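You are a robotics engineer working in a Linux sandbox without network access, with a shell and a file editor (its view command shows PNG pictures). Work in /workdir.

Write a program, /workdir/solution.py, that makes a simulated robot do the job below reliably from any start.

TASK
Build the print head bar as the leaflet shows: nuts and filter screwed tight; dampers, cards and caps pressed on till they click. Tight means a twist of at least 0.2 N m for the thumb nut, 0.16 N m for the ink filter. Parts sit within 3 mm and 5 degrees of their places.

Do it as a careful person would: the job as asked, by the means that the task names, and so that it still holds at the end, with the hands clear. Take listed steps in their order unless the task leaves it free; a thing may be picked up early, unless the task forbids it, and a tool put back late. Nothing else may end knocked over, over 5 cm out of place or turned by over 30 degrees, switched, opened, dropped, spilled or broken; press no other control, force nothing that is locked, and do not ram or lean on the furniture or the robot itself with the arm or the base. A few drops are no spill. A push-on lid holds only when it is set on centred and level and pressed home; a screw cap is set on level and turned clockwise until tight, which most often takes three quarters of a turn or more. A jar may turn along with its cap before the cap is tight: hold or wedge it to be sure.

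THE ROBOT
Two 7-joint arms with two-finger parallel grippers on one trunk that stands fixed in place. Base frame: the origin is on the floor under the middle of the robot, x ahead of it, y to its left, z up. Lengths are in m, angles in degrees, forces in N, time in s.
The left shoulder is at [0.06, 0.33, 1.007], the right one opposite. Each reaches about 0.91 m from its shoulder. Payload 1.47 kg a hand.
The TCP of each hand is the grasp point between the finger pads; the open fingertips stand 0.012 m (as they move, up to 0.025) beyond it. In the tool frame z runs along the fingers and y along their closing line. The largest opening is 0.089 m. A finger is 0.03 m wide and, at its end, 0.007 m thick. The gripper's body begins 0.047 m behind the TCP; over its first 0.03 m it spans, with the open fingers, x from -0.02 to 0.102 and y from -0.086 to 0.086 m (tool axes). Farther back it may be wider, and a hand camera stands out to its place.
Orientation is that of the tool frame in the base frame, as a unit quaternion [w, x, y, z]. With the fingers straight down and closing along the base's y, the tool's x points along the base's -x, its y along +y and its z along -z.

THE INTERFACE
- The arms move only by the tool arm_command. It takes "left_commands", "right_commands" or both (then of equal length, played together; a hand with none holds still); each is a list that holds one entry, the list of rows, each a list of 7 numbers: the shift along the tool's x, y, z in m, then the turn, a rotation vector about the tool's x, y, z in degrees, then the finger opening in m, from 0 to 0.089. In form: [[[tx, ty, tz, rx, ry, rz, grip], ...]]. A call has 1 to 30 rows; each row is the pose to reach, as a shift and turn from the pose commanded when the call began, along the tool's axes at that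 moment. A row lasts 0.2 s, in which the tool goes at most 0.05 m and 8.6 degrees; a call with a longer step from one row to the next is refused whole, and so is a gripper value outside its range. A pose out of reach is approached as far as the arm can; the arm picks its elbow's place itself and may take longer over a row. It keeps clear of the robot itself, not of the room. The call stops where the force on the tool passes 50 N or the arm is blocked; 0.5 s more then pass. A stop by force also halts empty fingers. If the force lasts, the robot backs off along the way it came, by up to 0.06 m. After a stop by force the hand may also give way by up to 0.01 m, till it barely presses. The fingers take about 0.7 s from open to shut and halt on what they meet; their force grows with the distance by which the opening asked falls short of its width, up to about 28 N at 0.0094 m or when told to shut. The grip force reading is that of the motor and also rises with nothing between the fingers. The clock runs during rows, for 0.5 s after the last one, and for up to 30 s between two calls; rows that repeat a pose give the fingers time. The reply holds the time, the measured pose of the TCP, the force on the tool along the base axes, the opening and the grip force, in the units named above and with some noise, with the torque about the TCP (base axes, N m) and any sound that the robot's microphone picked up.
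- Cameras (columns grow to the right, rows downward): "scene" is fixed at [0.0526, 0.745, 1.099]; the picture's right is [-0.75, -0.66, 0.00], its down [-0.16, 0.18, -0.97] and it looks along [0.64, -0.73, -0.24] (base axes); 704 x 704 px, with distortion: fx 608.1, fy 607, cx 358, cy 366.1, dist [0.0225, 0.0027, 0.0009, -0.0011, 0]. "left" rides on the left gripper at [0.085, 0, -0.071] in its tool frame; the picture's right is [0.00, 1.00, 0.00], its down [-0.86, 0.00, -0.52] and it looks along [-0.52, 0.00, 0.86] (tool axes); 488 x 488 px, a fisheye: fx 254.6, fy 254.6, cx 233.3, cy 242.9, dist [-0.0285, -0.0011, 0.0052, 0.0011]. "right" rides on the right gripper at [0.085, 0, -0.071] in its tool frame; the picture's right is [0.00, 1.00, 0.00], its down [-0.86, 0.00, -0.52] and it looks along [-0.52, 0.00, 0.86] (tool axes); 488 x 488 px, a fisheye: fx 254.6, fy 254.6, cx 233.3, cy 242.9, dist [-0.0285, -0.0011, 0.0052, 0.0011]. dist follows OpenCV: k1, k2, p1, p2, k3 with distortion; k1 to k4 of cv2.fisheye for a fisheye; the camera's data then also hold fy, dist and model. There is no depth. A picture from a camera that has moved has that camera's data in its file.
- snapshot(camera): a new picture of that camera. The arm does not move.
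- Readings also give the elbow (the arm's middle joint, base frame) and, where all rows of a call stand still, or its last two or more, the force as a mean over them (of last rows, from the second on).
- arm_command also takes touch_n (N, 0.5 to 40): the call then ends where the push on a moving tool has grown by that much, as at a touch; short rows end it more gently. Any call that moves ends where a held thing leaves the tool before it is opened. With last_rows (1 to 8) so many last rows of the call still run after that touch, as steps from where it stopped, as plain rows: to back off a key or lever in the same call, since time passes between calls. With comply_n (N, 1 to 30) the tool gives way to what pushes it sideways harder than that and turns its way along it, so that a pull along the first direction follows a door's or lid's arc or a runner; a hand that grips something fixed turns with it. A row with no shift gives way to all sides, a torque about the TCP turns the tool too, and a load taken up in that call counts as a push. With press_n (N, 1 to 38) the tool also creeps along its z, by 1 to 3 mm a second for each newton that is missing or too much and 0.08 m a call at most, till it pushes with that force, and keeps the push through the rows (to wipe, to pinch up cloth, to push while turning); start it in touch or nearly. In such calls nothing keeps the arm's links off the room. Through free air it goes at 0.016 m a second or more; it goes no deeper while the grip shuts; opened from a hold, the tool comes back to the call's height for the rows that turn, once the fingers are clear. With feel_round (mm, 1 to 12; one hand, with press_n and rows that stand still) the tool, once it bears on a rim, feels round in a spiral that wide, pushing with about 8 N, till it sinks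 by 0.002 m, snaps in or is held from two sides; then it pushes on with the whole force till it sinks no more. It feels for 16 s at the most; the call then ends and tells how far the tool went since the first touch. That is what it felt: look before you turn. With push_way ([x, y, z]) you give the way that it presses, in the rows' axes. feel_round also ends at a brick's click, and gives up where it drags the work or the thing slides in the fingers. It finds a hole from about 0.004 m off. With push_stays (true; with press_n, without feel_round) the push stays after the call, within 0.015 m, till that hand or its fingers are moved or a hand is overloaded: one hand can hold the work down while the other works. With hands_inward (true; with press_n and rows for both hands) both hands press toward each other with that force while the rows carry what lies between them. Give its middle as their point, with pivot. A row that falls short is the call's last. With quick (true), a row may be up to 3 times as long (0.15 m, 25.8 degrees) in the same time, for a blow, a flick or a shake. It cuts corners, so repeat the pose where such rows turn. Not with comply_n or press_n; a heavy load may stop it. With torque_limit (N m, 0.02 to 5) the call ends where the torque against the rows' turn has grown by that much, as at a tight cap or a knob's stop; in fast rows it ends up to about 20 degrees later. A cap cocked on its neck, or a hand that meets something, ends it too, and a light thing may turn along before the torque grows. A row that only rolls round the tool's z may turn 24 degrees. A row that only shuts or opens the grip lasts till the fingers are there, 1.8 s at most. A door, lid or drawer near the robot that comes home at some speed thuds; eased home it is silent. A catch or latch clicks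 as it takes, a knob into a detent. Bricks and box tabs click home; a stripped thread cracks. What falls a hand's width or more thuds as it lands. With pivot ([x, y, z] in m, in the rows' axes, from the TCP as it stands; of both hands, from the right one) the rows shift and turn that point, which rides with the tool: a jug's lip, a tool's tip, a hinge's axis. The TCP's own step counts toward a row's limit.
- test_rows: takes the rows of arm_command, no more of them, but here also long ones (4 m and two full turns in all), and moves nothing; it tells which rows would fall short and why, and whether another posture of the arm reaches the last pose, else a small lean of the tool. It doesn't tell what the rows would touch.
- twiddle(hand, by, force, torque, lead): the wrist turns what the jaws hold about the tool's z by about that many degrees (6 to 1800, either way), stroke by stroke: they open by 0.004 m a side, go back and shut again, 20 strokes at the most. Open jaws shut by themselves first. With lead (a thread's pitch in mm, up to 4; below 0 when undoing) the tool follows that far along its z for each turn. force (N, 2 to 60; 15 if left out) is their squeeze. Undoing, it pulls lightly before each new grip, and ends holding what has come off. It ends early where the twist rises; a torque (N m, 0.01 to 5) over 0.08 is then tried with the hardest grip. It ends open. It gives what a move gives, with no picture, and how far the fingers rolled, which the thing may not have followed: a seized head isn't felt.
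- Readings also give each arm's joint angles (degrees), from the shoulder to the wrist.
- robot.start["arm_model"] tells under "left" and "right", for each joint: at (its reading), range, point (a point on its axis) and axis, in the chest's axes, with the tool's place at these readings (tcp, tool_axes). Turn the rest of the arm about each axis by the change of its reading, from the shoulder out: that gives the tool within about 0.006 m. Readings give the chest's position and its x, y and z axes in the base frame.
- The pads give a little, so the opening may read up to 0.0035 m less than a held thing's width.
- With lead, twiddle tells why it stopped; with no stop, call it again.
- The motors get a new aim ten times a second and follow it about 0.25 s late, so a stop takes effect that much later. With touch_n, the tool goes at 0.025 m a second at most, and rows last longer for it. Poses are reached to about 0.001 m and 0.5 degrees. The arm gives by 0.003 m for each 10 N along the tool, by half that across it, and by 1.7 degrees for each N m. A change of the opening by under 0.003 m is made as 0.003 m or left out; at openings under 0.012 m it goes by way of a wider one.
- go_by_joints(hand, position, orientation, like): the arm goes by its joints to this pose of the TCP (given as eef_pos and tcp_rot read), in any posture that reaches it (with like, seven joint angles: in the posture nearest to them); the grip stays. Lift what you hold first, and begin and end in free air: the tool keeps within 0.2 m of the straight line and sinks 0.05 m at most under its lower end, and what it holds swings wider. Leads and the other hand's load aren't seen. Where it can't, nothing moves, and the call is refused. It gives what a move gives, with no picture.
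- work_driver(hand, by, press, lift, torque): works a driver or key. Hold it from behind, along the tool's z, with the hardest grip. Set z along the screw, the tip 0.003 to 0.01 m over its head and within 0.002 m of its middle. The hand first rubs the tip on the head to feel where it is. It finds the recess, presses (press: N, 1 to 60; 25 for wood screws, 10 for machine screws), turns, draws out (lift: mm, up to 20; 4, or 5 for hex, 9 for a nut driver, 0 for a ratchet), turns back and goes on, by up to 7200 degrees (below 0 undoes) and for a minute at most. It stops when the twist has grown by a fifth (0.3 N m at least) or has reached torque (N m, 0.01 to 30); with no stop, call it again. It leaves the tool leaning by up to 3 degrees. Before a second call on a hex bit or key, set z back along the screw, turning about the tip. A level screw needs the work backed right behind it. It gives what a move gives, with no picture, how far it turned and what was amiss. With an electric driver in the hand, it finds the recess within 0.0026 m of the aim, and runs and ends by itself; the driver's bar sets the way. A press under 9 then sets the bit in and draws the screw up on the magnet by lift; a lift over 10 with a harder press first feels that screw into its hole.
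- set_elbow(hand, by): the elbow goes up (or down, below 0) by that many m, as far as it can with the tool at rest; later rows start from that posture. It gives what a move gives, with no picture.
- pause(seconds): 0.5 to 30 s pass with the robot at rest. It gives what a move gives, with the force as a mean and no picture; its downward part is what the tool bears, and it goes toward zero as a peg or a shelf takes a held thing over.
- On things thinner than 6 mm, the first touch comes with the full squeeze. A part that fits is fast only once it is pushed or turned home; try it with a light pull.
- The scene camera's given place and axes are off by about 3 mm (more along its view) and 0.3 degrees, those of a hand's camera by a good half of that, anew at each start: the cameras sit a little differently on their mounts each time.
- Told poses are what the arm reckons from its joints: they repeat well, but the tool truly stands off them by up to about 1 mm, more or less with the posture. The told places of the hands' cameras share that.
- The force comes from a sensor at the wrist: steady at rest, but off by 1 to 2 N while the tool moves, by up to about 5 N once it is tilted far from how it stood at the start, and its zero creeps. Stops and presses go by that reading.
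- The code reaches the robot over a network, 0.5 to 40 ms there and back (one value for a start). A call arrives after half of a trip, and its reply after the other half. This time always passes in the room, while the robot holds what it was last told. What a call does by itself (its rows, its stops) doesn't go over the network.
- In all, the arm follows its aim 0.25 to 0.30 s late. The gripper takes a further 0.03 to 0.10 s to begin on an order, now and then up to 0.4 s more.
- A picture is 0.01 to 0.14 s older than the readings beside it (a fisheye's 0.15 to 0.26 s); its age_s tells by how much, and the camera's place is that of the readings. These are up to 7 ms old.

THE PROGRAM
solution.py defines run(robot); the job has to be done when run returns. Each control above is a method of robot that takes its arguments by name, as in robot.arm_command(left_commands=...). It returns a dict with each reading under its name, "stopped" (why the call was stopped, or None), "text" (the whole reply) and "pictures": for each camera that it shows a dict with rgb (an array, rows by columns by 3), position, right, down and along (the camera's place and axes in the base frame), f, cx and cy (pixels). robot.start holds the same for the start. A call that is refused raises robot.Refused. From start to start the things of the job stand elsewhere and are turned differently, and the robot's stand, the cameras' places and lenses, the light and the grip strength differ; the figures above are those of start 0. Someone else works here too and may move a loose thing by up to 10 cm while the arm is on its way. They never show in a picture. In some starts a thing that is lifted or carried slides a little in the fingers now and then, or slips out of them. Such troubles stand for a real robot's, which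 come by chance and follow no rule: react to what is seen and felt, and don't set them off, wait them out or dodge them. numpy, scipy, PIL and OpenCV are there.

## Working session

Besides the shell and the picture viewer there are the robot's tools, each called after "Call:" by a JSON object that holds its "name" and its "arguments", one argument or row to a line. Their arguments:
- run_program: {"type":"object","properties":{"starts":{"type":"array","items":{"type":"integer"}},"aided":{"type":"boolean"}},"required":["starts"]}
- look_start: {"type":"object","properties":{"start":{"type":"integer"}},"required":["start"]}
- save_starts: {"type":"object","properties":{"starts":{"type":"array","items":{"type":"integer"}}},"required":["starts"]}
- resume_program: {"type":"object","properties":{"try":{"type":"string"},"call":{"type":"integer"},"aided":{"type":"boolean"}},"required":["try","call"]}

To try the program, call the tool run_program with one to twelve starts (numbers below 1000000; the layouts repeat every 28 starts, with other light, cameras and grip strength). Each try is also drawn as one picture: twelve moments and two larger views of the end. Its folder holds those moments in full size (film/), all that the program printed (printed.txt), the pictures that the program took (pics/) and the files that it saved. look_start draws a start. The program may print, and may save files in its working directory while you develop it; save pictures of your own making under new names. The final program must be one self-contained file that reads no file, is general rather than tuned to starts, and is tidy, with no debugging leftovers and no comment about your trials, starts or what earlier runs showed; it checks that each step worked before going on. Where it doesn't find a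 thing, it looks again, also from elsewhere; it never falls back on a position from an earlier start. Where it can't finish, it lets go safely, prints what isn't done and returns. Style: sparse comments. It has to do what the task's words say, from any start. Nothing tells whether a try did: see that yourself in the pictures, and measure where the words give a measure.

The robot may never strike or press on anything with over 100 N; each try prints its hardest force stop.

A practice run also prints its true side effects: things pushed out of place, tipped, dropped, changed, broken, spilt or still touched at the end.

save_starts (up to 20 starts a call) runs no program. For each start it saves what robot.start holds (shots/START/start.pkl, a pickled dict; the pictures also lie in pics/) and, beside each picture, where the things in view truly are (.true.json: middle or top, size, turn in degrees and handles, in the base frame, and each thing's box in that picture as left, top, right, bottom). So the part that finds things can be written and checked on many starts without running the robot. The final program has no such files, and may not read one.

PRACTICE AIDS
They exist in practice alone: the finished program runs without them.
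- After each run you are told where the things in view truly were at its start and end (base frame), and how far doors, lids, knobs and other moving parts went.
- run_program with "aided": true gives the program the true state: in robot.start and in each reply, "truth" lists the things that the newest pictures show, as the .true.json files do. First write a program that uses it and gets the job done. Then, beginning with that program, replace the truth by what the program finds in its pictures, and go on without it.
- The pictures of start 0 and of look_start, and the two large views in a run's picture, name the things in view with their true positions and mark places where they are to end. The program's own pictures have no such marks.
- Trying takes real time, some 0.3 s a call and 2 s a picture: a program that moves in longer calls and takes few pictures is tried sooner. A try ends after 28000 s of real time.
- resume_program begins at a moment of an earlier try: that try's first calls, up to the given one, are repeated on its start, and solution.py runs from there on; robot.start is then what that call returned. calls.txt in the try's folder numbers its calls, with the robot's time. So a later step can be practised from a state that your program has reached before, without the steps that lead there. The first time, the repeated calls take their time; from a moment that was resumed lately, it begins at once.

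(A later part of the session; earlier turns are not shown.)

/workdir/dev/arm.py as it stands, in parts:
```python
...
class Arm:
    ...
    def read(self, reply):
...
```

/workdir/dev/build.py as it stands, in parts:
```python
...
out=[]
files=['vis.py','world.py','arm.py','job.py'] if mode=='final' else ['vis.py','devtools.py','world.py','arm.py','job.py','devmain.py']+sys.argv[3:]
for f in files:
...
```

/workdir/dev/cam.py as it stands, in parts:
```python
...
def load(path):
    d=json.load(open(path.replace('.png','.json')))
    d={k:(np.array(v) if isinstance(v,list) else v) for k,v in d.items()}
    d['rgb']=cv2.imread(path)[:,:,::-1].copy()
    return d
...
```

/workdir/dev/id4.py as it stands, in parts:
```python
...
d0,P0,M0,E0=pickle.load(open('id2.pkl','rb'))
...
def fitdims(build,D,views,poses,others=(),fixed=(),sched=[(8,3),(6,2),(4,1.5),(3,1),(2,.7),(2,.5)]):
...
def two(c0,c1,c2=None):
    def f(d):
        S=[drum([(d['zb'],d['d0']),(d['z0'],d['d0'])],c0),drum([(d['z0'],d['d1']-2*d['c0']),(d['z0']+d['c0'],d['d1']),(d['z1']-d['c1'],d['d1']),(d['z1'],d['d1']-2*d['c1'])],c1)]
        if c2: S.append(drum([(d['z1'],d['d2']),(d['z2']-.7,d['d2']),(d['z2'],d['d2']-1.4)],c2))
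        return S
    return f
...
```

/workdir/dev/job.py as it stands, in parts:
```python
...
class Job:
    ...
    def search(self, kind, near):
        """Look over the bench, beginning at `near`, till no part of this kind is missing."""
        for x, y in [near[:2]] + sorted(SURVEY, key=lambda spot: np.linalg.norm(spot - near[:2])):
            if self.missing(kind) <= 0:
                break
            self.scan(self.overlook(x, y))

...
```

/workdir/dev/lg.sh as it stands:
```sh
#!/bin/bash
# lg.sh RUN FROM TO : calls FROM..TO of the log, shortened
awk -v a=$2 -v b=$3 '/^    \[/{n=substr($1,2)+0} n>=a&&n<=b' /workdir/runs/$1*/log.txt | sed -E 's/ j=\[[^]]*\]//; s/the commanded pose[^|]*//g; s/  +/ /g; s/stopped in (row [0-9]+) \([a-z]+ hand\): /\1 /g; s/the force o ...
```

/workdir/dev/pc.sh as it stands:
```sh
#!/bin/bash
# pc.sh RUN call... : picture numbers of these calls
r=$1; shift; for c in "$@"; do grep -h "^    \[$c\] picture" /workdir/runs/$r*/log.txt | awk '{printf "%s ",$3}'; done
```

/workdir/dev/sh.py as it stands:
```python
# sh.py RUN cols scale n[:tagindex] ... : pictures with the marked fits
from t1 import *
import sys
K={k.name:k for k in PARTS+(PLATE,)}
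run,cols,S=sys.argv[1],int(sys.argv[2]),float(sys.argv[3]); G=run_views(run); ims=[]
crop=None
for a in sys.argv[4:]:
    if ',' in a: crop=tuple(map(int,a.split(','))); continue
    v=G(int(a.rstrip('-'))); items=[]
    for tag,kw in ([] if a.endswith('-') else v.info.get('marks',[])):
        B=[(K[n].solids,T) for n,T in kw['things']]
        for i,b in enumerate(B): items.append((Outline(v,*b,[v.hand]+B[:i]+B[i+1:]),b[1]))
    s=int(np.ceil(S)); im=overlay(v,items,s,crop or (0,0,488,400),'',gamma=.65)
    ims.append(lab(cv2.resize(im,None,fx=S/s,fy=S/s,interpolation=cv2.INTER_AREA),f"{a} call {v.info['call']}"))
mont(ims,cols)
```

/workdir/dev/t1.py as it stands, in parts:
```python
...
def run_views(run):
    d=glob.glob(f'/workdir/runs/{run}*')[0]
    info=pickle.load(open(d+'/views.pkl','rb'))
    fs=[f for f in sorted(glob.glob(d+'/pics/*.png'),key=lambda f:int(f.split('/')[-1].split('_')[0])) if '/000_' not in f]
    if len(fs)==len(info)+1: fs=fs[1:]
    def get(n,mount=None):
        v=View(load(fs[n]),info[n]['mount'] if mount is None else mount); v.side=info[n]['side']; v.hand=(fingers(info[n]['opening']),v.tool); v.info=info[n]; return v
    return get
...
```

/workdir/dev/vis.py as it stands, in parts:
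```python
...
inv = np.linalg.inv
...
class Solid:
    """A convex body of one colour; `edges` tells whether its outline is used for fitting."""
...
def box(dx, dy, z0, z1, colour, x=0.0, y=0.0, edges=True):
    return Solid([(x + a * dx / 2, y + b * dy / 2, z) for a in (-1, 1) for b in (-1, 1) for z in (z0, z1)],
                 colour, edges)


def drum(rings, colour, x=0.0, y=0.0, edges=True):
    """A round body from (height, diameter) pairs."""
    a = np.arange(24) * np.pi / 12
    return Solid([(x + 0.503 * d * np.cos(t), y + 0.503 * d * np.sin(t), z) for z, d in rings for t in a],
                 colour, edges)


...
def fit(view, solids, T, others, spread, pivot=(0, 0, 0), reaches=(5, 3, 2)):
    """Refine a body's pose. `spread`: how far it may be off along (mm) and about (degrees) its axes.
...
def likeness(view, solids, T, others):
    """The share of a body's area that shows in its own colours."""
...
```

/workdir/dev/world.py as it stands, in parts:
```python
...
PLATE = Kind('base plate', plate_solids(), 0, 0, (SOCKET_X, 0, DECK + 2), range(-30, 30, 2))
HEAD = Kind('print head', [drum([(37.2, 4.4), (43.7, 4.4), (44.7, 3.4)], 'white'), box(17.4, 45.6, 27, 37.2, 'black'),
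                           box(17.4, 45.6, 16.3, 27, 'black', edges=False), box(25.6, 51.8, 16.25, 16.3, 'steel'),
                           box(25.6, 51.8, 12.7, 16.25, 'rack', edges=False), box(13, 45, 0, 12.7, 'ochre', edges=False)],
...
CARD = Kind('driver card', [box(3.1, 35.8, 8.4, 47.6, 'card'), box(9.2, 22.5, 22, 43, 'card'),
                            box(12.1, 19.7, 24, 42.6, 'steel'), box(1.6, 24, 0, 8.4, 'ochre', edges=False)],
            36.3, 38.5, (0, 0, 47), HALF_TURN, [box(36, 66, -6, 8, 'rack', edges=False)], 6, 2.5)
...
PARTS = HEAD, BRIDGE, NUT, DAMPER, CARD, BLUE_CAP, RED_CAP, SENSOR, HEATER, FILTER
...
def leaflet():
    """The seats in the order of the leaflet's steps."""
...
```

View /workdir/start0/pics/000_scene.png

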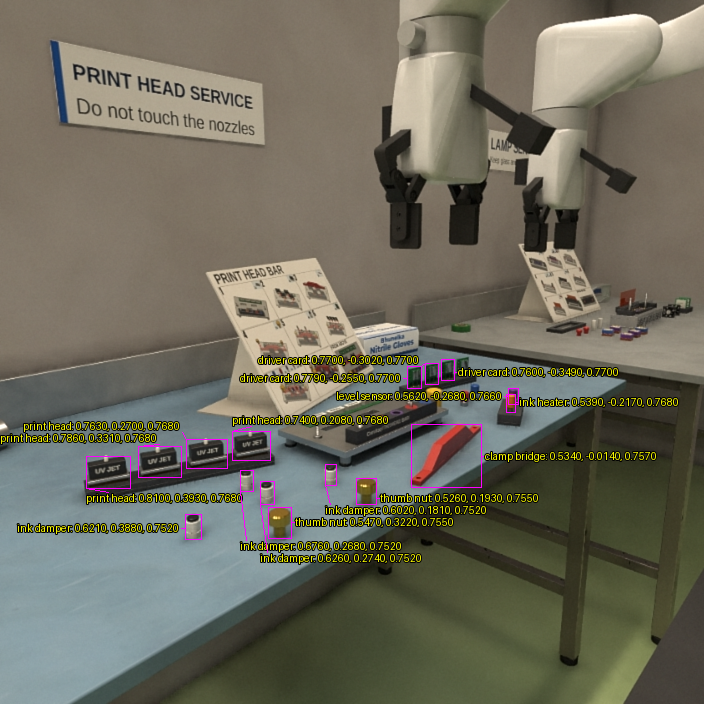

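```bash
cd /workdir/dev; cat dv.py; cat id3.py | head -12; cat > vs.py <<'E'
# vs.py RUN: fit of seated parts in the pictures after release
from t1 import *
import sys,collections
K={k.name:k for k in PARTS}; R=collections.defaultdict(list)
for d in sorted(glob.glob(f'/workdir/runs/{sys.argv[1]}*')):
    run=d.split('/')[-1]; G=run_views(run); info=pickle.load(open(d+'/views.pkl','rb')); st=pickle.load(open(d+'/states.pkl','rb')); seats=leaflet()
    for i in info:
        for tag,kw in i.get('marks',[]):
            if tag=='aim': P=kw['things'][1][1]
            if tag=='left':
                s=st[max(c for c in st if c<=i['call'])]; name,T=kw['things'][0]; v=G(i['n'])
                B=[(PLATE.solids,P)]+[(q.kind.solids,P@q.T) for q,f in zip(seats,s['filled']) if f]
                F,sh=fit(v,K[name].solids,T,[v.hand]+B,(.5,.5,3,0,0,0),reaches=(7,4,2))
                R[name].append((run[9:],i['n'],(F[2,3]-T[2,3])*1000,sh,likeness(v,K[name].solids,F,[v.hand]+B)))
for k,v in R.items():
    a=np.array([r[2:] for r in v]); print(k,len(v),'median dz,shown,like',np.median(a,0).round(2),'iqr',(np.percentile(a,75,0)-np.percentile(a,25,0)).round(2))
    print('    odd',[(r[0],r[1],*np.round(r[2:],1).tolist()) for r in v if abs(r[2]-np.median(a[:,0]))>1.5 or r[3]<.5][:8])
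E
python3 vs.py 017
```

```text
from vis import *
from cam import load,save
from mont import mont,lab
import glob
np.set_printoptions(precision=4,suppress=True,linewidth=160)
def V(run,n,mount=np.eye(4)):
    f=glob.glob(f'/workdir/runs/{run}*/pics/{n:03d}_*t.png')[0]
    v=View(load(f),mount); v.side='left' if 'left' in f.split('/')[-1] else 'right'; return v
def overlay(v,items,S=2,crop=None,name='',gamma=0.8):
    im=np.clip(255*(np.clip(v.rgb,0,None)/255)**gamma,0,255).astype(np.uint8)[:,:,::-1]
    im=cv2.resize(im,None,fx=S,fy=S,interpolation=cv2.INTER_CUBIC)
    allp=[]
    for o,T in items:
        if not len(o.points): continue
        e,w=o.search(T,3); r=o.misfit(T,e); px=o.pixels(T); allp.append(px)
        for p,ww,rr in zip(px,w,r):
            c=(0,255,0) if ww>0 and abs(rr)<0.7 else ((0,200,255) if ww>0 else (0,0,255))
            q=((p+0.5)*S-0.5).round().astype(int); cv2.rectangle(im,tuple(q),tuple(q+1),c,-1)
    if crop is not None:
        if np.isscalar(crop):
            m=np.vstack(allp); m=(m.min(0)+m.max(0))/2; x0,y0=np.clip(m-crop/2,0,488-crop).astype(int); crop=(x0,y0,x0+crop,y0+crop)
        im=im[crop[1]*S:crop[3]*S,crop[0]*S:crop[2]*S]
    return lab(im,name)
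from dv import *
from id1 import build as buildp
import pickle
F=dict(fw=30,ft=7,pt=2,pw=28,pi=1,bw=14,bt=14,bd=8,x0=0,y0=0,t89=12,t60=19,t40=23,t30=24,t15=25,t0=25)
def fingers(d,w):
    tip=np.interp(w,[0,15,30,40,60,88.8],[d[k] for k in ('t0','t15','t30','t40','t60','t89')])
    S=[]; w=w+d['y0']
    for s in (1,-1):
        S.append(box(d['fw'],d['ft']-d['pt'],tip-42,tip,'pad',d['x0'],s*(w/2+(d['ft']+d['pt'])/2)))
        S.append(box(d['pw'],d['pt'],tip-41,tip-d['pi'],'pad',d['x0'],s*(w/2+d['pt']/2)))
        S.append(box(d['bw'],d['bt']-d['ft'],tip-42,tip-d['bd'],'pad',d['x0'],s*(w/2+(d['ft']+d['bt'])/2)))
        S.append(box(26,40,tip-90,tip-36,'pad',0,s*(w/2+22),edges=False))
print head 32 median dz,shown,like [-1.69  0.    0.  ] iqr [0.72 0.   0.  ]
    odd [('10', 14, -1.9, 0.0, 1.0), ('10', 19, -1.7, 0.4, 0.9), ('10', 24, -1.8, 0.0, 0.0), ('10', 29, -2.5, 0.0, 0.0), ('11', 14, 1.4, 0.5, 0.9), ('11', 19, -2.2, 0.0, 0.0), ('11', 24, -1.2, 0.0, 0.0), ('11', 29, -0.0, 1.0, 0.6)]
clamp bridge 7 median dz,shown,like [0.45 0.55 0.93] iqr [2.58 0.64 0.28]
    odd [('10', 34, 4.8, 0.7, 0.9), ('11', 34, -0.5, 0.0, 0.7), ('12', 34, -1.2, 0.0, 0.0), ('4', 34, -1.4, 0.0, 0.6), ('9', 34, 2.5, 0.6, 1.0)]
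thumb nut 15 median dz,shown,like [-0.05  0.46  0.84] iqr [0.73 0.55 0.28]
    odd [('10', 53, 0.0, 0.0, 0.4), ('12', 66, -1.3, 0.0, 0.6), ('4', 39, 0.1, 0.2, 0.9), ('6', 39, -0.9, 0.5, 0.9), ('6', 46, 0.4, 0.3, 0.9), ('7', 46, -0.7, 0.1, 0.8), ('9', 39, 0.0, 0.0, 0.0), ('9', 46, 0.1, 0.1, 0.8)]
ink damper 31 median dz,shown,like [-0.81  0.99  0.84] iqr [1.16 0.22 0.59]
    odd [('10', 105, -0.4, 0.3, 0.0), ('11', 67, -1.7, 0.0, 0.1), ('12', 86, -1.9, 0.0, 0.3), ('5', 60, 0.0, 0.1, 0.0), ('6', 61, 0.7, 1.0, 0.9), ('9', 52, 0.2, 0.0, 0.1), ('9', 62, 1.1, 0.0, 0.8), ('9', 67, -0.5, 0.4, 0.1)]
driver card 23 median dz,shown,like [-0.09  0.27  0.53] iqr [0.25 0.56 0.19]
    odd [('10', 157, 0.0, 0.0, 0.3), ('11', 72, -0.2, 0.0, 0.4), ('11', 77, -0.3, 0.4, 0.5), ('11', 82, 1.8, 0.8, 0.4), ('12', 91, -0.0, 0.2, 0.5), ('12', 96, 0.0, 0.0, 0.6), ('12', 106, -0.1, 0.5, 0.5), ('4', 96, -1.4, 0.0, 0.6)]
blue cap 7 median dz,shown,like [-0.08  0.42  0.97] iqr [0.06 0.08 0.02]
    odd [('10', 162, -0.0, 0.4, 1.0), ('11', 95, -0.0, 0.4, 1.0), ('12', 111, -0.1, 0.4, 1.0), ('4', 182, -0.1, 0.5, 1.0), ('5', 108, -0.1, 0.5, 1.0), ('7', 91, -0.1, 0.4, 1.0)]
red cap 7 median dz,shown,like [-0.24  0.45  0.99] iqr [0.91 0.17 0.02]
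    odd [('10', 167, -0.1, 0.4, 0.9), ('12', 116, -0.2, 0.4, 1.0), ('4', 187, -0.2, 0.5, 1.0), ('6', 100, -0.1, 0.5, 1.0)]
level sensor 7 median dz,shown,like [-0.51  0.    0.99] iqr [0.41 0.   0.09]
    odd [('10', 175, -0.4, 0.0, 0.8), ('11', 105, -0.5, 0.0, 1.0), ('12', 121, -0.8, 0.0, 1.0), ('4', 192, -0.2, 0.0, 0.9), ('6', 105, -0.7, 0.0, 1.0), ('7', 101, -1.0, 0.0, 1.0)]
ink heater 7 median dz,shown,like [-0.82  0.    1.  ] iqr [0.85 0.5  0.01]
    odd [('10', 180, -0.8, 0.0, 1.0), ('12', 126, -1.5, 0.0, 1.0), ('4', 197, -1.7, 0.0, 1.0), ('6', 110, -0.8, 0.0, 1.0), ('7', 106, -0.9, 0.0, 1.0)]
ink filter 7 median dz,shown,like [-2.06  0.83  0.97] iqr [0.4  0.08 0.02]
    odd []
```

```bash
cd /workdir/dev; grep -h "picture" ../runs/017_start7/log.txt | wc -l; python3 sm.py 017_start7 | cut -c1-90; python3 sh.py 017_start7 5 1.6 113,60,353,300 14 29 34 39 51 66 71 86 91 96 101 106 111
```

```text
114
# 017_start7
 0 head c23 P1.77/10/0 -0.0 l=-0.0
 1 head c41 P1.96/5/0 12.1 -0.3 l=-0.3
 2 head c63 P1.85/10/0 -0.6 l=-0.6
 3 head c82 P0.0/0/0 -0.1 l=-0.1
 4 brid c101 P0.2/10/0 0.0 r=0.0
 5 nut c121 P0.0/0/0 7.0 tw1090 tw900 tw183T l=-2.0
 6 nut c144 P0.0/0/0
 6 nut c158 P0.0/0/0 6.9 tw1050 tw900 tw232T r=4.4
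 7 damp c182 P1.58/15/-9 0.8 snap16N l=-0.5
 8 damp c207 P1.0/5/-9 5.0 0.6 snap17N l=-0.5
 9 damp c233 P0.9/30/3 1.2 snap18N l=-0.5
10 damp c258 P0.9/0/9 0.3 snap19N l=-0.9
11 card c283 P2.68/30/0 5.3 5.0 5.6 4.2 5.9 5.5 5.6 5.1 snap15N r=-3.0
12 card c332 P5.72/30/3 5.0 5.3 5.7 3.9 5.8 4.1 5.6 5.5 NOSNAP26N r=0.9
13 card c382 P6.35/15/3 6.3 6.2 6.9 5.5 6.7 5.2 6.8 5.3 snap13N r=-1.6
14 card c428 P3.9/10/0 6.3 5.9 6.7 5.2 6.4 6.0 6.7 6.4 NOSNAP25N r=3.5
15 cap c477 P0.0/0/0 -1.3 snap8N r=-2.3
16 cap c498 P0.0/0/0 -1.5 snap13N r=-2.5
17 sens c521 P0.0/0/0 1.1 r=1.1
18 heat c540 P0.0/0/0 0.8 r=0.8
19 filt c559 P0.0/0/0
19 filt c574 P0.0/0/0 2.7 tw1050T l=-2.8
```

View /workdir/v/m.png

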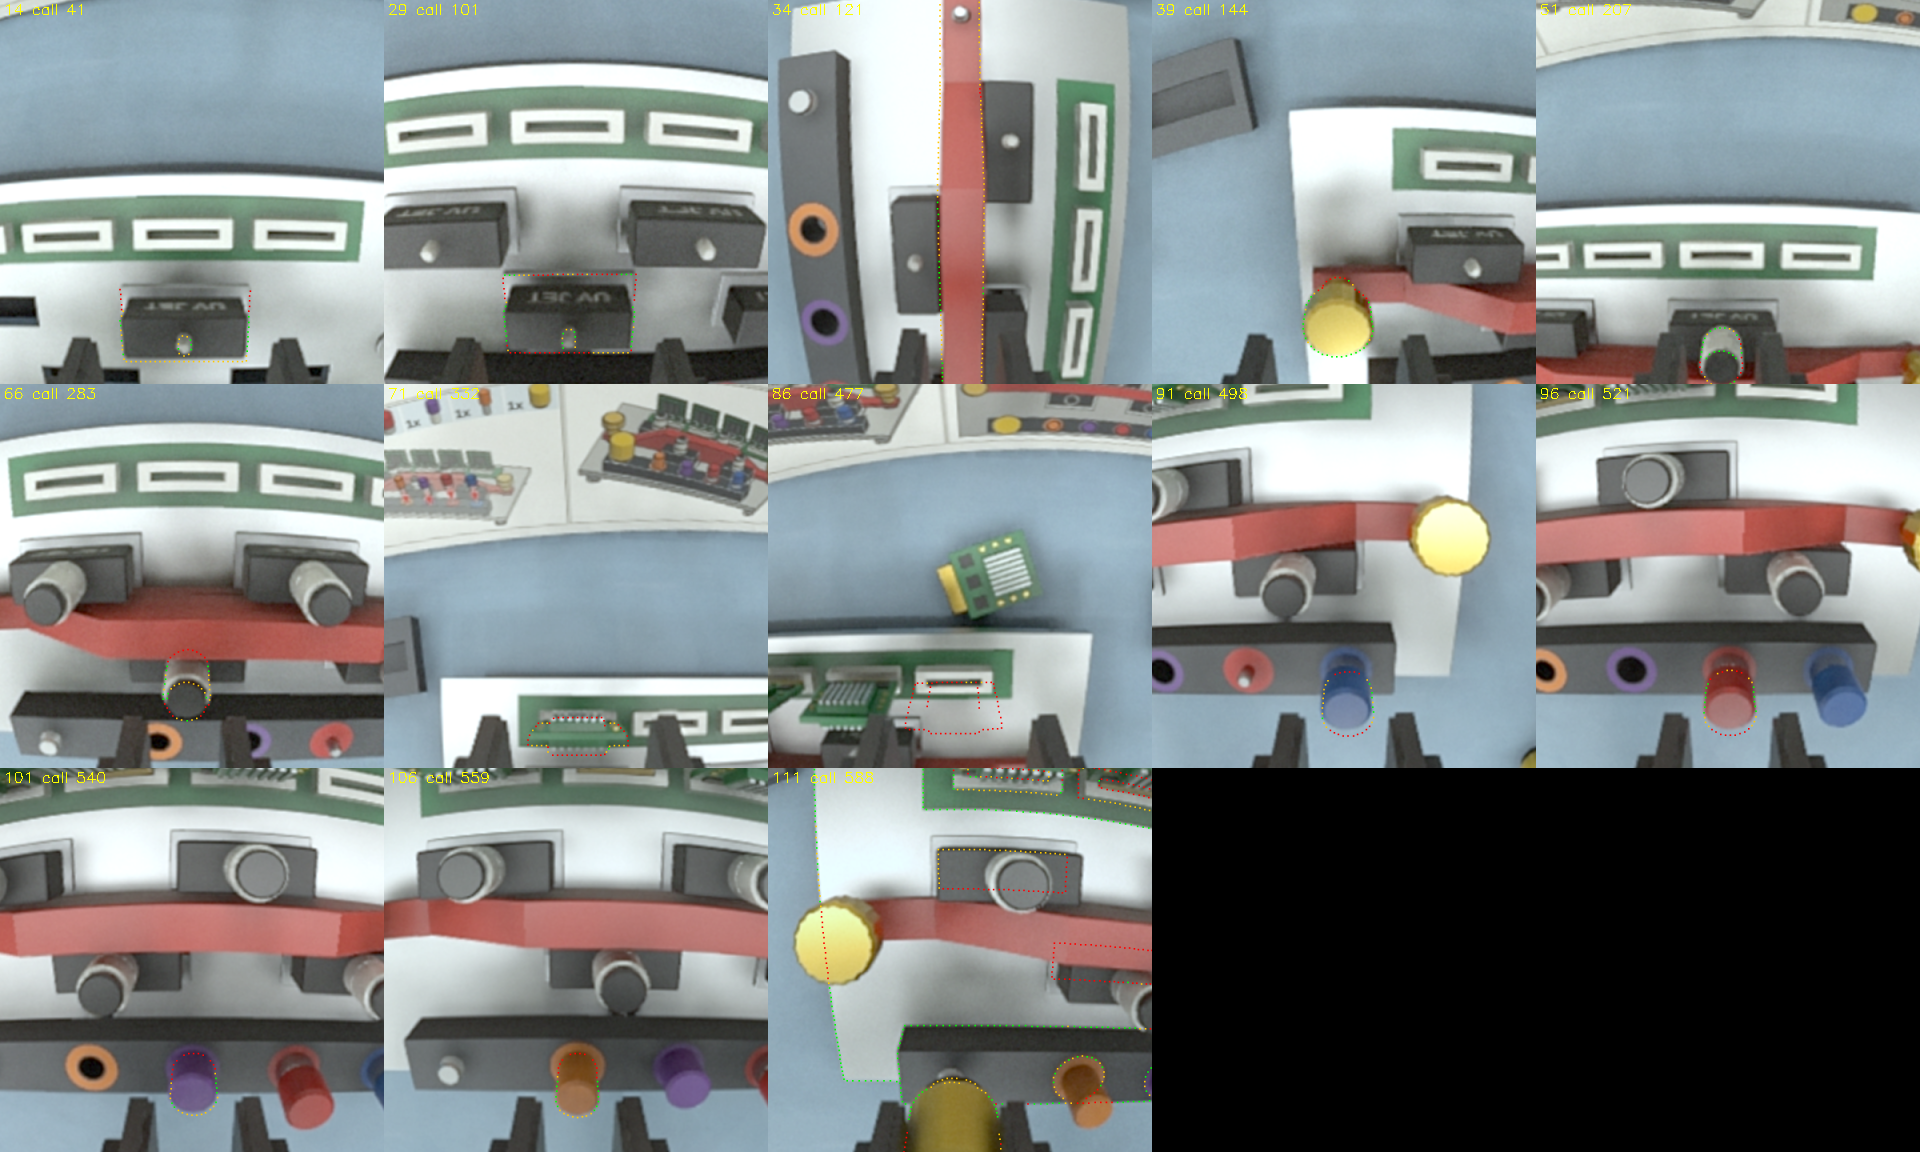

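```bash
cd /workdir/dev; cat > id5.py <<'E'
from t1 import *
from id4 import fitdims,two
import sys
def plate_views(run,lo,hi=999):
    G=run_views(run); d=glob.glob(f'/workdir/runs/{run}*')[0]; info=pickle.load(open(d+'/views.pkl','rb')); st=pickle.load(open(d+'/states.pkl','rb')); seats=leaflet(); out=[]; P0=None
    for i in info[lo:hi]:
        if not any(t in('aim','left','home') for t,_ in i.get('marks',[])): continue
        s=st[max(c for c in st if c<=i['call'])]; v=G(i['n']); P=s['plate']; P0=P if P0 is None else P0
        B=[(q.kind.solids,P@q.T) for q,f in zip(seats,s['filled']) if f]
        F,sh=fit(v,PLATE.solids,P,[v.hand]+B,(2,2,.5,0,0,.5),reaches=(6,4,2))
        if sh>.5:
            D=P0@inv(F); v.T=D@v.T; v.origin=v.T[:3,3]; v.filled=s['filled']; out.append(v)
    return out,P0
def head(d):
    return [drum([(d['b1'],4.4),(43.7,4.4)],'white',edges=False),box(d['bw'],d['bl'],d['f1'],d['b1'],'black'),box(d['fw'],d['fl'],12.4,d['f1'],'steel',edges=False)]
def bridge(d):
    return [Solid([(a*x,b*d['t']/2,z) for a in(-1,1) for b in (-1,1) for x,z in((d['x0'],d['h']),(d['x1'],d['H']))],'red'),box(d['l'],d['t'],d['zb'],d['h'],'red')]
def card(d):
    return [box(d['t'],d['w'],8.4,d['z1'],'card'),box(d['ht'],d['hw'],d['h0'],d['h1'],'card',edges=False)]
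if __name__=='__main__':
  for run in sys.argv[1:]:
    V,P=plate_views(run,30); S=leaflet(); print(run,len(V))
    def go(build,D,idx,fixed=(),n=10):
        vs=[v for v in V if all(v.filled[i] for i in idx)]; vs=vs[::max(1,len(vs)//n)]
        if len(vs)<2: return
        others=[(PLATE.solids,P)]+[(q.kind.solids,P@q.T) for k,q in enumerate(S) if k not in idx and k<15]
        print(S[idx[0]].kind.name,len(vs),end=' '); fitdims(build,D,vs,[P@S[i].T for i in idx],others,fixed,sched=[(5,2),(3,1),(2,.7),(2,.5)])
    go(head,dict(b1=36,bw=17.4,bl=45.6,f1=16.3,fw=25.6,fl=51.8),[0,1,2,3],('fw','fl'))
    go(bridge,dict(t=15,x0=90,x1=50,h=7,H=33.5,l=255,zb=0),[4])
    go(two('brass','brass'),dict(zb=0,d0=13.4,z0=16,d1=25,c0=1.3,c1=1.4,z1=29.3),[5,6],('zb',))
    go(two('white','white','black'),dict(zb=0,d0=15.9,z0=8,d1=15.9,c0=.1,c1=.6,z1=20.6,d2=13.2,z2=24.6),[7,8,9,10],('zb','z0','c0'))
    go(two('steel','blue'),dict(zb=0,d0=14,z0=10,d1=17.4,c0=1.3,c1=1.7,z1=28),[15],('zb','d0'))
    go(two('steel','red'),dict(zb=0,d0=14,z0=10,d1=17.4,c0=1.3,c1=1.7,z1=28),[16],('zb','d0'))
E
python3 id5.py 017_start7 017_start12 | cut -c1-260; ./lg.sh 017_start7 170 182 200
```

```text
017_start7 48
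print head 12 {'b1': '35.9', 'bw': '17.2', 'bl': '45.2', 'f1': '17.4', 'fw': '25.6', 'fl': '51.8'} 0.19 [[0.2, -0.3], [-0.2, -0.0], [0.3, -0.1], [0.3, -0.1]]
clamp bridge 12 {'t': '14.7', 'x0': '90.7', 'x1': '49.6', 'h': '5.9', 'H': '32.7', 'l': '254.3', 'zb': '-1.2'} 0.32 [[0.2, 0.2]]
thumb nut 10 {'zb': '-0.0', 'd0': '13.5', 'z0': '15.8?', 'd1': '25.2', 'c0': '0.7?', 'c1': '1.5', 'z1': '28.9'} 0.17 [[-0.0, -0.4], [-0.0, 0.1]]
ink damper 14 {'zb': '-0.0', 'd0': '16.2', 'z0': '8.0', 'd1': '16.2', 'c0': '0.1', 'c1': '0.1', 'z1': '19.9', 'd2': '13.3', 'z2': '23.8'} 0.21 [[0.2, -0.4], [-0.2, -0.3], [0.5, -0.1], [0.5, -0.4]]
blue cap 13 {'zb': '-0.0', 'd0': '14.0', 'z0': '7.9?', 'd1': '17.4', 'c0': '0.4?', 'c1': '1.7', 'z1': '24.7'} 0.13 [[0.2, 0.3]]
red cap 10 {'zb': '-0.0', 'd0': '14.0', 'z0': '8.0?', 'd1': '17.4', 'c0': '0.2?', 'c1': '1.7', 'z1': '24.7'} 0.12 [[0.1, 0.2]]
017_start12 48
print head 12 {'b1': '36.0', 'bw': '16.9', 'bl': '45.0', 'f1': '17.2', 'fw': '25.6', 'fl': '51.8'} 0.22 [[0.0, -0.3], [0.6, -0.2], [0.3, -0.2], [-0.1, -0.4]]
clamp bridge 12 {'t': '14.7', 'x0': '90.2', 'x1': '48.8', 'h': '6.2', 'H': '33.1', 'l': '254.4', 'zb': '-1.0'} 0.34 [[0.3, -0.1]]
thumb nut 10 {'zb': '-0.0', 'd0': '13.5', 'z0': '15.6?', 'd1': '25.2', 'c0': '0.9?', 'c1': '1.8', 'z1': '28.9'} 0.2 [[0.1, -0.3], [0.0, -0.1]]
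ink damper 14 {'zb': '-0.0', 'd0': '16.2', 'z0': '8.0', 'd1': '16.2', 'c0': '0.1', 'c1': '0.1', 'z1': '19.9', 'd2': '13.3', 'z2': '23.8'} 0.25 [[-0.0, -0.3], [0.6, -0.4], [0.6, -0.2], [0.3, -0.6]]
blue cap 13 {'zb': '-0.0', 'd0': '14.0', 'z0': '8.0?', 'd1': '17.4', 'c0': '0.3?', 'c1': '1.6', 'z1': '24.6'} 0.13 [[0.3, 0.2]]
red cap 10 {'zb': '-0.0', 'd0': '14.0', 'z0': '8.0?', 'd1': '17.4', 'c0': '0.3?', 'c1': '1.6', 'z1': '24.7'} 0.15 [[0.2, 0.0]]
 [170] t=434.0 r p=[ 689.7 -116.4 858.9] F=[ 0. -0.1 -0.3] M=[0.02, 0.01, 0.01] w=25.3 g=27.8 
 [171] t=435.1 r p=[ 690.3 -116.3 838.8] F=[ 0. 0. -0.5] M=[-0.01, 0.01, 0.0] w=25.3 g=28.3 
 [172] picture 44
plate [-0.3 -1.65 -0.18] [-0. -0. 0.2] 0.88
 STATE 172
 [173] t=436.2 r p=[ 689.9 -118.4 833.8] F=[ 0.2 0.2 -0.2] M=[-0.04, 0.03, 0.01] w=25.3 g=27.4 
 [174] t=438.8 r p=[ 689.9 -118.1 827.7] F=[-2.3 -0.7 4.7] M=[-0.03, 0.09, 0.0] w=25.3 g=28.4 
hop 0.0 0.0 height 6.9 at [0.4 0.1]
ENTERED True
 [175] t=439.7 r p=[ 689.9 -118.1 827.7] F=[-3.2 -1. 6.2] M=[-0.06, 0.11, 0.01] w=25.3 g=27.9 
 [176] t=501.3 r p=[ 689.5 -118.7 827.2] F=[0.3 0.1 0.3] M=[-0.01, 0.04, 0.0] w=38.0 g=0.1 fingers rolled: 1050.0 | strokes: 7
screwed 6.4
 [177] t=560.6 r p=[ 690.3 -117.2 825.7] F=[-0.2 -0.2 0.4] M=[0.03, -0.04, 0.0] w=38.0 g=0.1 fingers rolled: 900.0 | strokes: 6
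screwed 4.9
 [178] t=602.7 r p=[ 689.1 -118.8 825.2] F=[ 0.2 -0.3 0.2] M=[0.04, 0.02, 0.0] w=38.0 g=0.0 the twist at the wrist rose to the torque asked for fingers rolled: 232.0 | strokes: 5 | stopped: the twist 
screwed 4.4
final height 4.4
 [179] picture 45
 [180] t=604.5 r p=[ 689.3 -118.1 860.2] F=[ 0. -0.1 0.7] M=[0.01, -0.01, 0.0] w=38.0 g=0.0 
 [181] t=606.0 r p=[ 689.4 -118.7 860.3] F=[0. 0.1 0.3] M=[-0.01, 0.0, 0.0] w=38.0 g=0.0 
 [182] picture 46
==== seat 7 ink damper t=606.0
 STATE 182
plan 1.58 15 -0.00 [691.6 244. 772. ] yaw -180.0 tilt 15.0 0 0.50
```

```bash
cd /workdir/dev; python3 - <<'E'
import re
s=open('world.py').read()
s=s.replace("[drum([(37.2, 4.4), (43.7, 4.4), (44.7, 3.4)], 'white'), box(17.4, 45.6, 27, 37.2, 'black'),","[drum([(36.4, 4.4), (43.2, 4.4), (44.2, 3.4)], 'white'), box(17.2, 45.2, 27, 36.4, 'black'),")
s=s.replace("box(17.4, 45.6, 16.3, 27, 'black', edges=False)","box(17.2, 45.2, 16.3, 27, 'black', edges=False)")
s=s.replace("box(12.1, 19.7, 24, 42.6, 'steel')","box(12.1, 19.7, 24, 42.6, 'steel', edges=False)")
open('world.py','w').write(s)
E
cat > ihz.py <<'E'
# ihz.py RUN: in-hand slide by vision against the lowest hop
from t1 import *
import sys,collections,re
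K={k.name:k for k in PARTS}; R=collections.defaultdict(list)
for d in sorted(glob.glob(f'/workdir/runs/{sys.argv[1]}*')):
    run=d.split('/')[-1]; G=run_views(run); info=pickle.load(open(d+'/views.pkl','rb')); st=pickle.load(open(d+'/states.pkl','rb')); seats=leaflet()
    hops=collections.defaultdict(list)
    for l in open(d+'/log.txt'):
        m=re.search(r'picture (\d+)',l)
        if m: n=int(m[1])
        if l.startswith('hop'): hops[n].append(float(l.split()[4]))
    for i in info:
        for tag,kw in i.get('marks',[]):
            if tag=='aim' and hops[i['n']]:
                P=kw['things'][1][1]; s=st[max(c for c in st if c<=i['call'])]; name,T=kw['things'][0]; v=G(i['n'])
                B=[(PLATE.solids,P)]+[(q.kind.solids,P@q.T) for q,f in zip(seats,s['filled']) if f]
                F,sh=fit(v,K[name].solids,T,[v.hand]+B,(.4,.4,4,0,0,0),reaches=(9,5,3,2))
                R[name].append(((T[2,3]-F[2,3])*1000,min(hops[i['n']]),sh))
for k,v in R.items():
    print(k,' '.join(f'{a:.1f}/{b:.1f}/{c:.1f}' for a,b,c in sorted(v,key=lambda r:r[1])))
E
python3 ihz.py 017
```

```text
print head -3.0/-0.6/0.4 0.4/-0.5/0.5 0.6/-0.4/0.2 -2.4/-0.4/0.4 -3.2/-0.3/0.4 0.1/-0.3/0.2 1.0/-0.2/0.9 0.6/-0.2/0.5 0.9/-0.2/0.5 -3.5/-0.1/0.4 0.5/-0.1/0.4 -0.8/0.0/0.4 5.6/-0.0/0.5 0.8/0.1/0.3 -5.3/0.1/0.2 0.3/0.1/0.5 0.9/0.2/0.5 0.1/0.2/0.1 0.9/0.3/0.6 -1.6/0.3/0.5 0.9/0.4/0.5 1.7/0.6/0.5 1.7/0.7/0.3 0.9/0.7/0.8 -3.5/0.8/0.4 -3.4/0.8/0.3 1.0/0.9/0.5 -0.4/0.9/0.3 2.7/1.0/0.3 -2.8/1.4/0.4 2.2/1.5/0.3 3.4/4.2/0.1
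clamp bridge 1.0/-0.2/0.7 2.5/-0.2/0.8 0.5/0.0/0.8 0.7/0.1/0.8 0.9/7.5/0.7 2.5/14.9/0.7 0.6/15.1/0.6
thumb nut 1.3/6.7/0.7 1.1/6.8/0.7 1.1/6.9/0.6 1.7/6.9/0.6 0.9/7.0/0.7 1.0/7.3/0.6 1.1/7.4/0.7 2.0/7.4/0.5 1.4/7.4/0.8 1.4/7.6/0.5 2.5/8.3/0.6 0.2/15.7/0.7 -0.5/15.7/0.5 0.3/15.8/0.6 -0.1/16.8/0.7
ink damper 1.3/0.1/0.3 0.9/0.3/0.6 0.7/0.4/0.4 1.2/0.5/0.5 1.1/0.6/0.3 1.3/0.7/0.5 -0.4/0.7/0.8 1.5/0.7/0.6 1.2/0.7/0.4 0.4/0.8/0.7 0.4/0.8/0.7 0.9/0.8/0.4 2.7/0.9/0.3 1.6/1.0/0.3 -0.3/1.0/0.7 1.2/1.0/0.5 1.2/1.2/0.3 1.1/1.2/0.3 0.2/1.2/0.6 2.6/1.3/0.6 1.1/1.4/0.3 1.3/1.5/0.3 0.6/1.7/0.4 2.1/1.7/0.5 1.9/1.7/0.4 1.5/2.0/0.4 1.1/3.6/0.4 0.6/8.8/0.6 1.7/21.8/0.4 0.9/28.2/0.6 1.0/28.3/0.4
driver card 4.2/-2.5/0.5 1.2/1.1/0.8 0.9/3.9/0.6 1.9/4.2/0.6 1.3/4.5/0.6 2.9/4.8/0.7 1.7/5.0/0.9 0.9/5.0/0.7 -0.7/5.2/0.7 1.9/5.2/0.8 1.2/5.2/0.7 1.7/5.3/0.8 1.8/5.3/0.9 0.8/5.3/0.8 0.6/5.4/0.9 1.1/5.5/0.7 2.1/5.5/0.7 1.2/5.7/0.8 1.0/5.8/0.7 0.4/6.2/0.8 0.4/6.2/0.2 3.7/7.3/0.8 4.7/8.9/0.6
blue cap 1.3/-1.3/0.5 1.7/-1.3/0.5 1.8/-1.1/0.5 2.0/-1.0/0.4 2.2/-0.6/0.5 2.6/-0.2/0.6 1.9/3.8/0.7
red cap 1.3/-1.5/0.8 1.8/-1.0/0.8 1.5/-0.9/0.8 1.9/-0.7/0.8 2.2/-0.6/0.6 1.7/-0.5/0.9 1.8/-0.5/0.8
level sensor 1.6/0.8/0.6 1.0/1.0/0.6 1.4/1.1/0.7 1.8/1.1/0.7 1.6/1.2/0.7 2.1/1.8/0.7 2.8/2.9/0.6
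ink heater 1.6/0.3/0.8 1.1/0.8/0.6 1.5/0.8/0.8 1.9/1.4/0.8 1.9/1.4/0.6 1.5/1.7/0.8 3.5/3.0/0.8
ink filter 0.6/2.7/0.8 0.2/2.9/0.7 0.5/3.2/0.8 0.6/3.3/0.8 1.1/3.5/0.8 0.6/3.6/0.9 0.6/3.7/0.8
```

```bash
cd /workdir/dev; python3 sm.py 017_start10 7 10 | cut -c1-150; python3 sm.py 017_start9 5 12 | cut -c1-150 | head -12; grep -n -m3 "out of reach" ../runs/017_start9/log.txt | cut -c1-330; grep -B8 -m1 "out of reach" ../runs/017_start9/log.txt | cut -c1-200
```

```text
# 017_start10
 7 damp c316 P1.58/15/-9 [the ink damper is not where it was c319]
 7 damp c319 P3.42/25/-9 [the ink damper is not where it was c332]
 7 damp c332 P1.58/15/-9 [the fingers met something beside the ink damper c339]
 7 damp c339 P1.58/15/-9 [the fingers met something beside the ink damper c346]
 7 damp c346 P1.58/15/-9 [the fingers met something beside the ink damper c353]
 7 damp c353 P1.58/15/-9 [the fingers met something beside the ink damper c360]
 8 damp c360 P1.0/5/-9 0.7 snap16N l=-0.2
 9 damp c388 P0.9/30/3 6.0 0.7 snap16N l=-0.4
10 damp c415 P0.9/0/9 1.0 snap18N l=-0.1
# 017_start9
 5 nut c182 P0.0/0/0 15.9 15.8 16.1 16.2 16.0 15.8 16.0 15.9 tw1090 tw900 tw900 tw540 tw0 l=11.4
 6 nut c226 P0.0/0/0
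 6 nut c240 P0.0/0/0 15.8 15.9 15.9 15.8 16.0 15.9 15.7 16.0 tw1050 tw900 tw1080 tw900 tw900 r=18.8 REACH
 7 damp c286 P1.1/10/-9 REACH [the ink damper is not where it was c289]
 7 damp c289 P1.63/15/-9 REACH P1.63/15/-9 28.3 28.3 28.3 28.3 28.3 28.3 28.3 28.3 NOSNAP9N l=3.1
 8 damp c341 P1.0/5/-9 0.7 snap16N l=-0.4
 9 damp c365 P0.9/30/3 REACH 28.2 28.2 28.2 28.2 28.2 28.2 28.2 28.2 NOSNAP6N l=-3.1
10 damp c425 P0.9/0/9 0.4 snap17N l=-0.8
11 card c448 REACH [no driver card in sight c468]
11 card c468 P0.5/25/0 REACH [the driver card is not where it was c488]
11 card c488 P1.97/35/6 REACH P1.75/40/3 [the jaws missed the driver card c508]
424:    [285] t=959.1 r p=[ 688.1 -119.5  874.5] F=[ 1.4  0.4 -0.4] M=[-0.06, 0.21, -0.02] w=38.0 g=0.1 j=[ 56  78 -92  65  81  96 175]  right hand out of reach, approached as far as the arm can: row 2 (row 2: joint 7 at its end (1 is at the shoulder); short by 0.0 m and 8.0 degrees)
429:    [287] t=961.1 r p=[ 687.8 -119.1  874.7] F=[ 1.   0.6 -0.4] M=[-0.08, 0.14, -0.01] w=30.0 g=0.2 j=[ 56  82 -98  65  87 100 175]  right hand out of reach, approached as far as the arm can: row 1 (row 1: joint 7 at its end (1 is at the shoulder); short by 0.006 m and 7.0 degrees)
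430:    [288] t=961.9 r p=[ 687.7 -118.9  874.5] F=[ 0.9  0.7 -0.4] M=[-0.08, 0.13, -0.01] w=30.0 g=0.0 j=[ 56  82 -98  65  87 100 175]  right hand out of reach, approached as far as the arm can: row 1 (row 1: joint 7 at its end (1 is at the shoulder); short by 0.011 m and 8.0 degrees)
screwed 17.5
    [281] t=894.9 r p=[ 686.9 -117.5  838.3] F=[ 0.9  0.3 -0.1] M=[-0.03, 0.14, -0.01] w=38.0 g=0.0 j=[ 35  48 -25  72  20  63 161]  fingers rolled: 900.0 | strokes: 6
screwed 17.4
    [282] t=954.9 r p=[ 687.1 -118.5  839.7] F=[ 1.4  0.2 -0.5] M=[-0.03, 0.19, 0.0] w=38.0 g=0.1 j=[ 35  48 -25  72  20  64 161]  fingers rolled: 900.0 | strokes: 6
screwed 18.8
final height 18.8
    [283] picture 45
    [284] t=956.8 r p=[ 687.2 -119.1  874.7] F=[ 1.1  0.2 -0.6] M=[-0.02, 0.16, 0.0] w=38.0 g=0.1 j=[ 35  46 -26  69  19  68 162]  
    [285] t=959.1 r p=[ 688.1 -119.5  874.5] F=[ 1.4  0.4 -0.4] M=[-0.06, 0.21, -0.02] w=38.0 g=0.1 j=[ 56  78 -92  65  81  96 175]  right hand out of reach, approached as far as the arm can: row 2 (r
```

```bash
cd /workdir/dev; ./lg.sh 017_start10 332 339 220; ./pc.sh 017_start10 335 336 342 343; echo; ./lg.sh 017_start7 138 144 200 | cut -c1-150;  grep -E "^    \[(140|141|142|143)\] t" ../runs/017_start7/log.txt | grep -o "j=\[[^]]*\]"
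```

```text
 [332] picture 85
 scan: ink heater [ 530.4 -267.1] 0 q0.98; ink filter [ 641.6 -180.9] 0 q0.97; ink damper [534.8 266.1] 0 q0.88; ink damper [598. 228.5] 0 q0.87; level sensor [ 554.6 -314.9] 0 q0.87; ink damper [690.5 178. ] 0 q0.75
SETBACK the ink damper is not where it was
==== seat 7 ink damper t=762.1
 STATE 332
plan 1.58 15 -0.00 [693.1 178. 772. ] yaw -180.0 tilt 15.0 0 0.51
 [333] t=766.7 r p=[ 580.9 -400.3 961.7] F=[-0.3 -0.2 -0.1] M=[0.03, -0.07, 0.0] w=88.9 g=0.1 
 [334] t=769.0 l p=[647. 177.8 839.1] F=[ 0.2 -0.2 0. ] M=[0.04, 0.04, 0.02] w=30.2 g=0.0 
 [335] t=769.9 l p=[646.8 178.4 838.3] F=[ 0.1 -0.2 0. ] M=[0.04, 0.02, 0.01] w=30.2 g=0.0 
 [336] picture 86
 scan: ink damper [691.9 177.1] -0 q0.84
plan 1.58 15 -0.00 [694.4 177.1 772. ] yaw -180.0 tilt 15.0 0 0.51
 [337] t=772.4 l p=[694.1 177.4 801.3] F=[0.2 0.2 0.2] M=[-0.02, 0.04, 0.0] w=30.2 g=0.0 
 [338] t=773.8 l p=[695.2 177.9 797. ] F=[-0.1 -0.3 0.5] M=[0.05, 0.02, 0.01] w=30.2 g=0.0 row 4 TOUCH; 
 [339] t=775.0 l p=[693.2 176.4 812.5] F=[ 0.1 0. -0.1] M=[0.0, 0.01, 0.01] w=30.2 g=0.1 
SETBACK the fingers met something beside the ink damper
==== seat 7 ink damper t=775.0
 STATE 339
plan 1.58 15 -0.00 [694.4 177.1 772. ] yaw -180.0 tilt 15.0 0 0.51
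86 87 
 [138] t=298.4 l p=[690.3 119.4 824.1] F=[-0.1 0. -0.1] M=[-0.02, -0.01, -0.01] w=38.0 g=0.0 fingers rolled: 1090.0 | strokes: 7
screwed 2.5
 [139] t=357.7 l p=[690.2 119. 820.3] F=[0. 0.2 0.1] M=[-0.05, 0.01, -0.01] w=38.0 g=0.1 fingers rolled: 900.0 | strokes: 6
screwed -1.3
 [140] t=389.9 l p=[690.3 119.5 819.6] F=[0.3 0.2 0. ] M=[-0.04, 0.05, -0.02] w=38.0 g=0.1 the twist at the wrist rose to the torque asked for fingers
screwed -2.0
final height -2.0
 [141] picture 38
 [142] t=391.7 l p=[690.2 119.7 854.9] F=[0.1 0. 0.1] M=[-0.01, 0.02, -0.02] w=38.0 g=0.1 
 [143] t=392.7 l p=[690.1 120. 854.5] F=[0.1 0.1 0. ] M=[-0.02, 0.02, -0.01] w=38.0 g=0.0 
 [144] picture 39
==== seat 6 thumb nut t=392.7
 STATE 144
plan 0.0 0 0 [534.4 305.8 781.7] yaw -180.0 tilt 0.0 0 0.4
j=[ 15  46   5  74  -4  58 -11]
j=[ 15  44   5  73  -4  62 -11]
j=[19 44  0 73  0 62 17]
```

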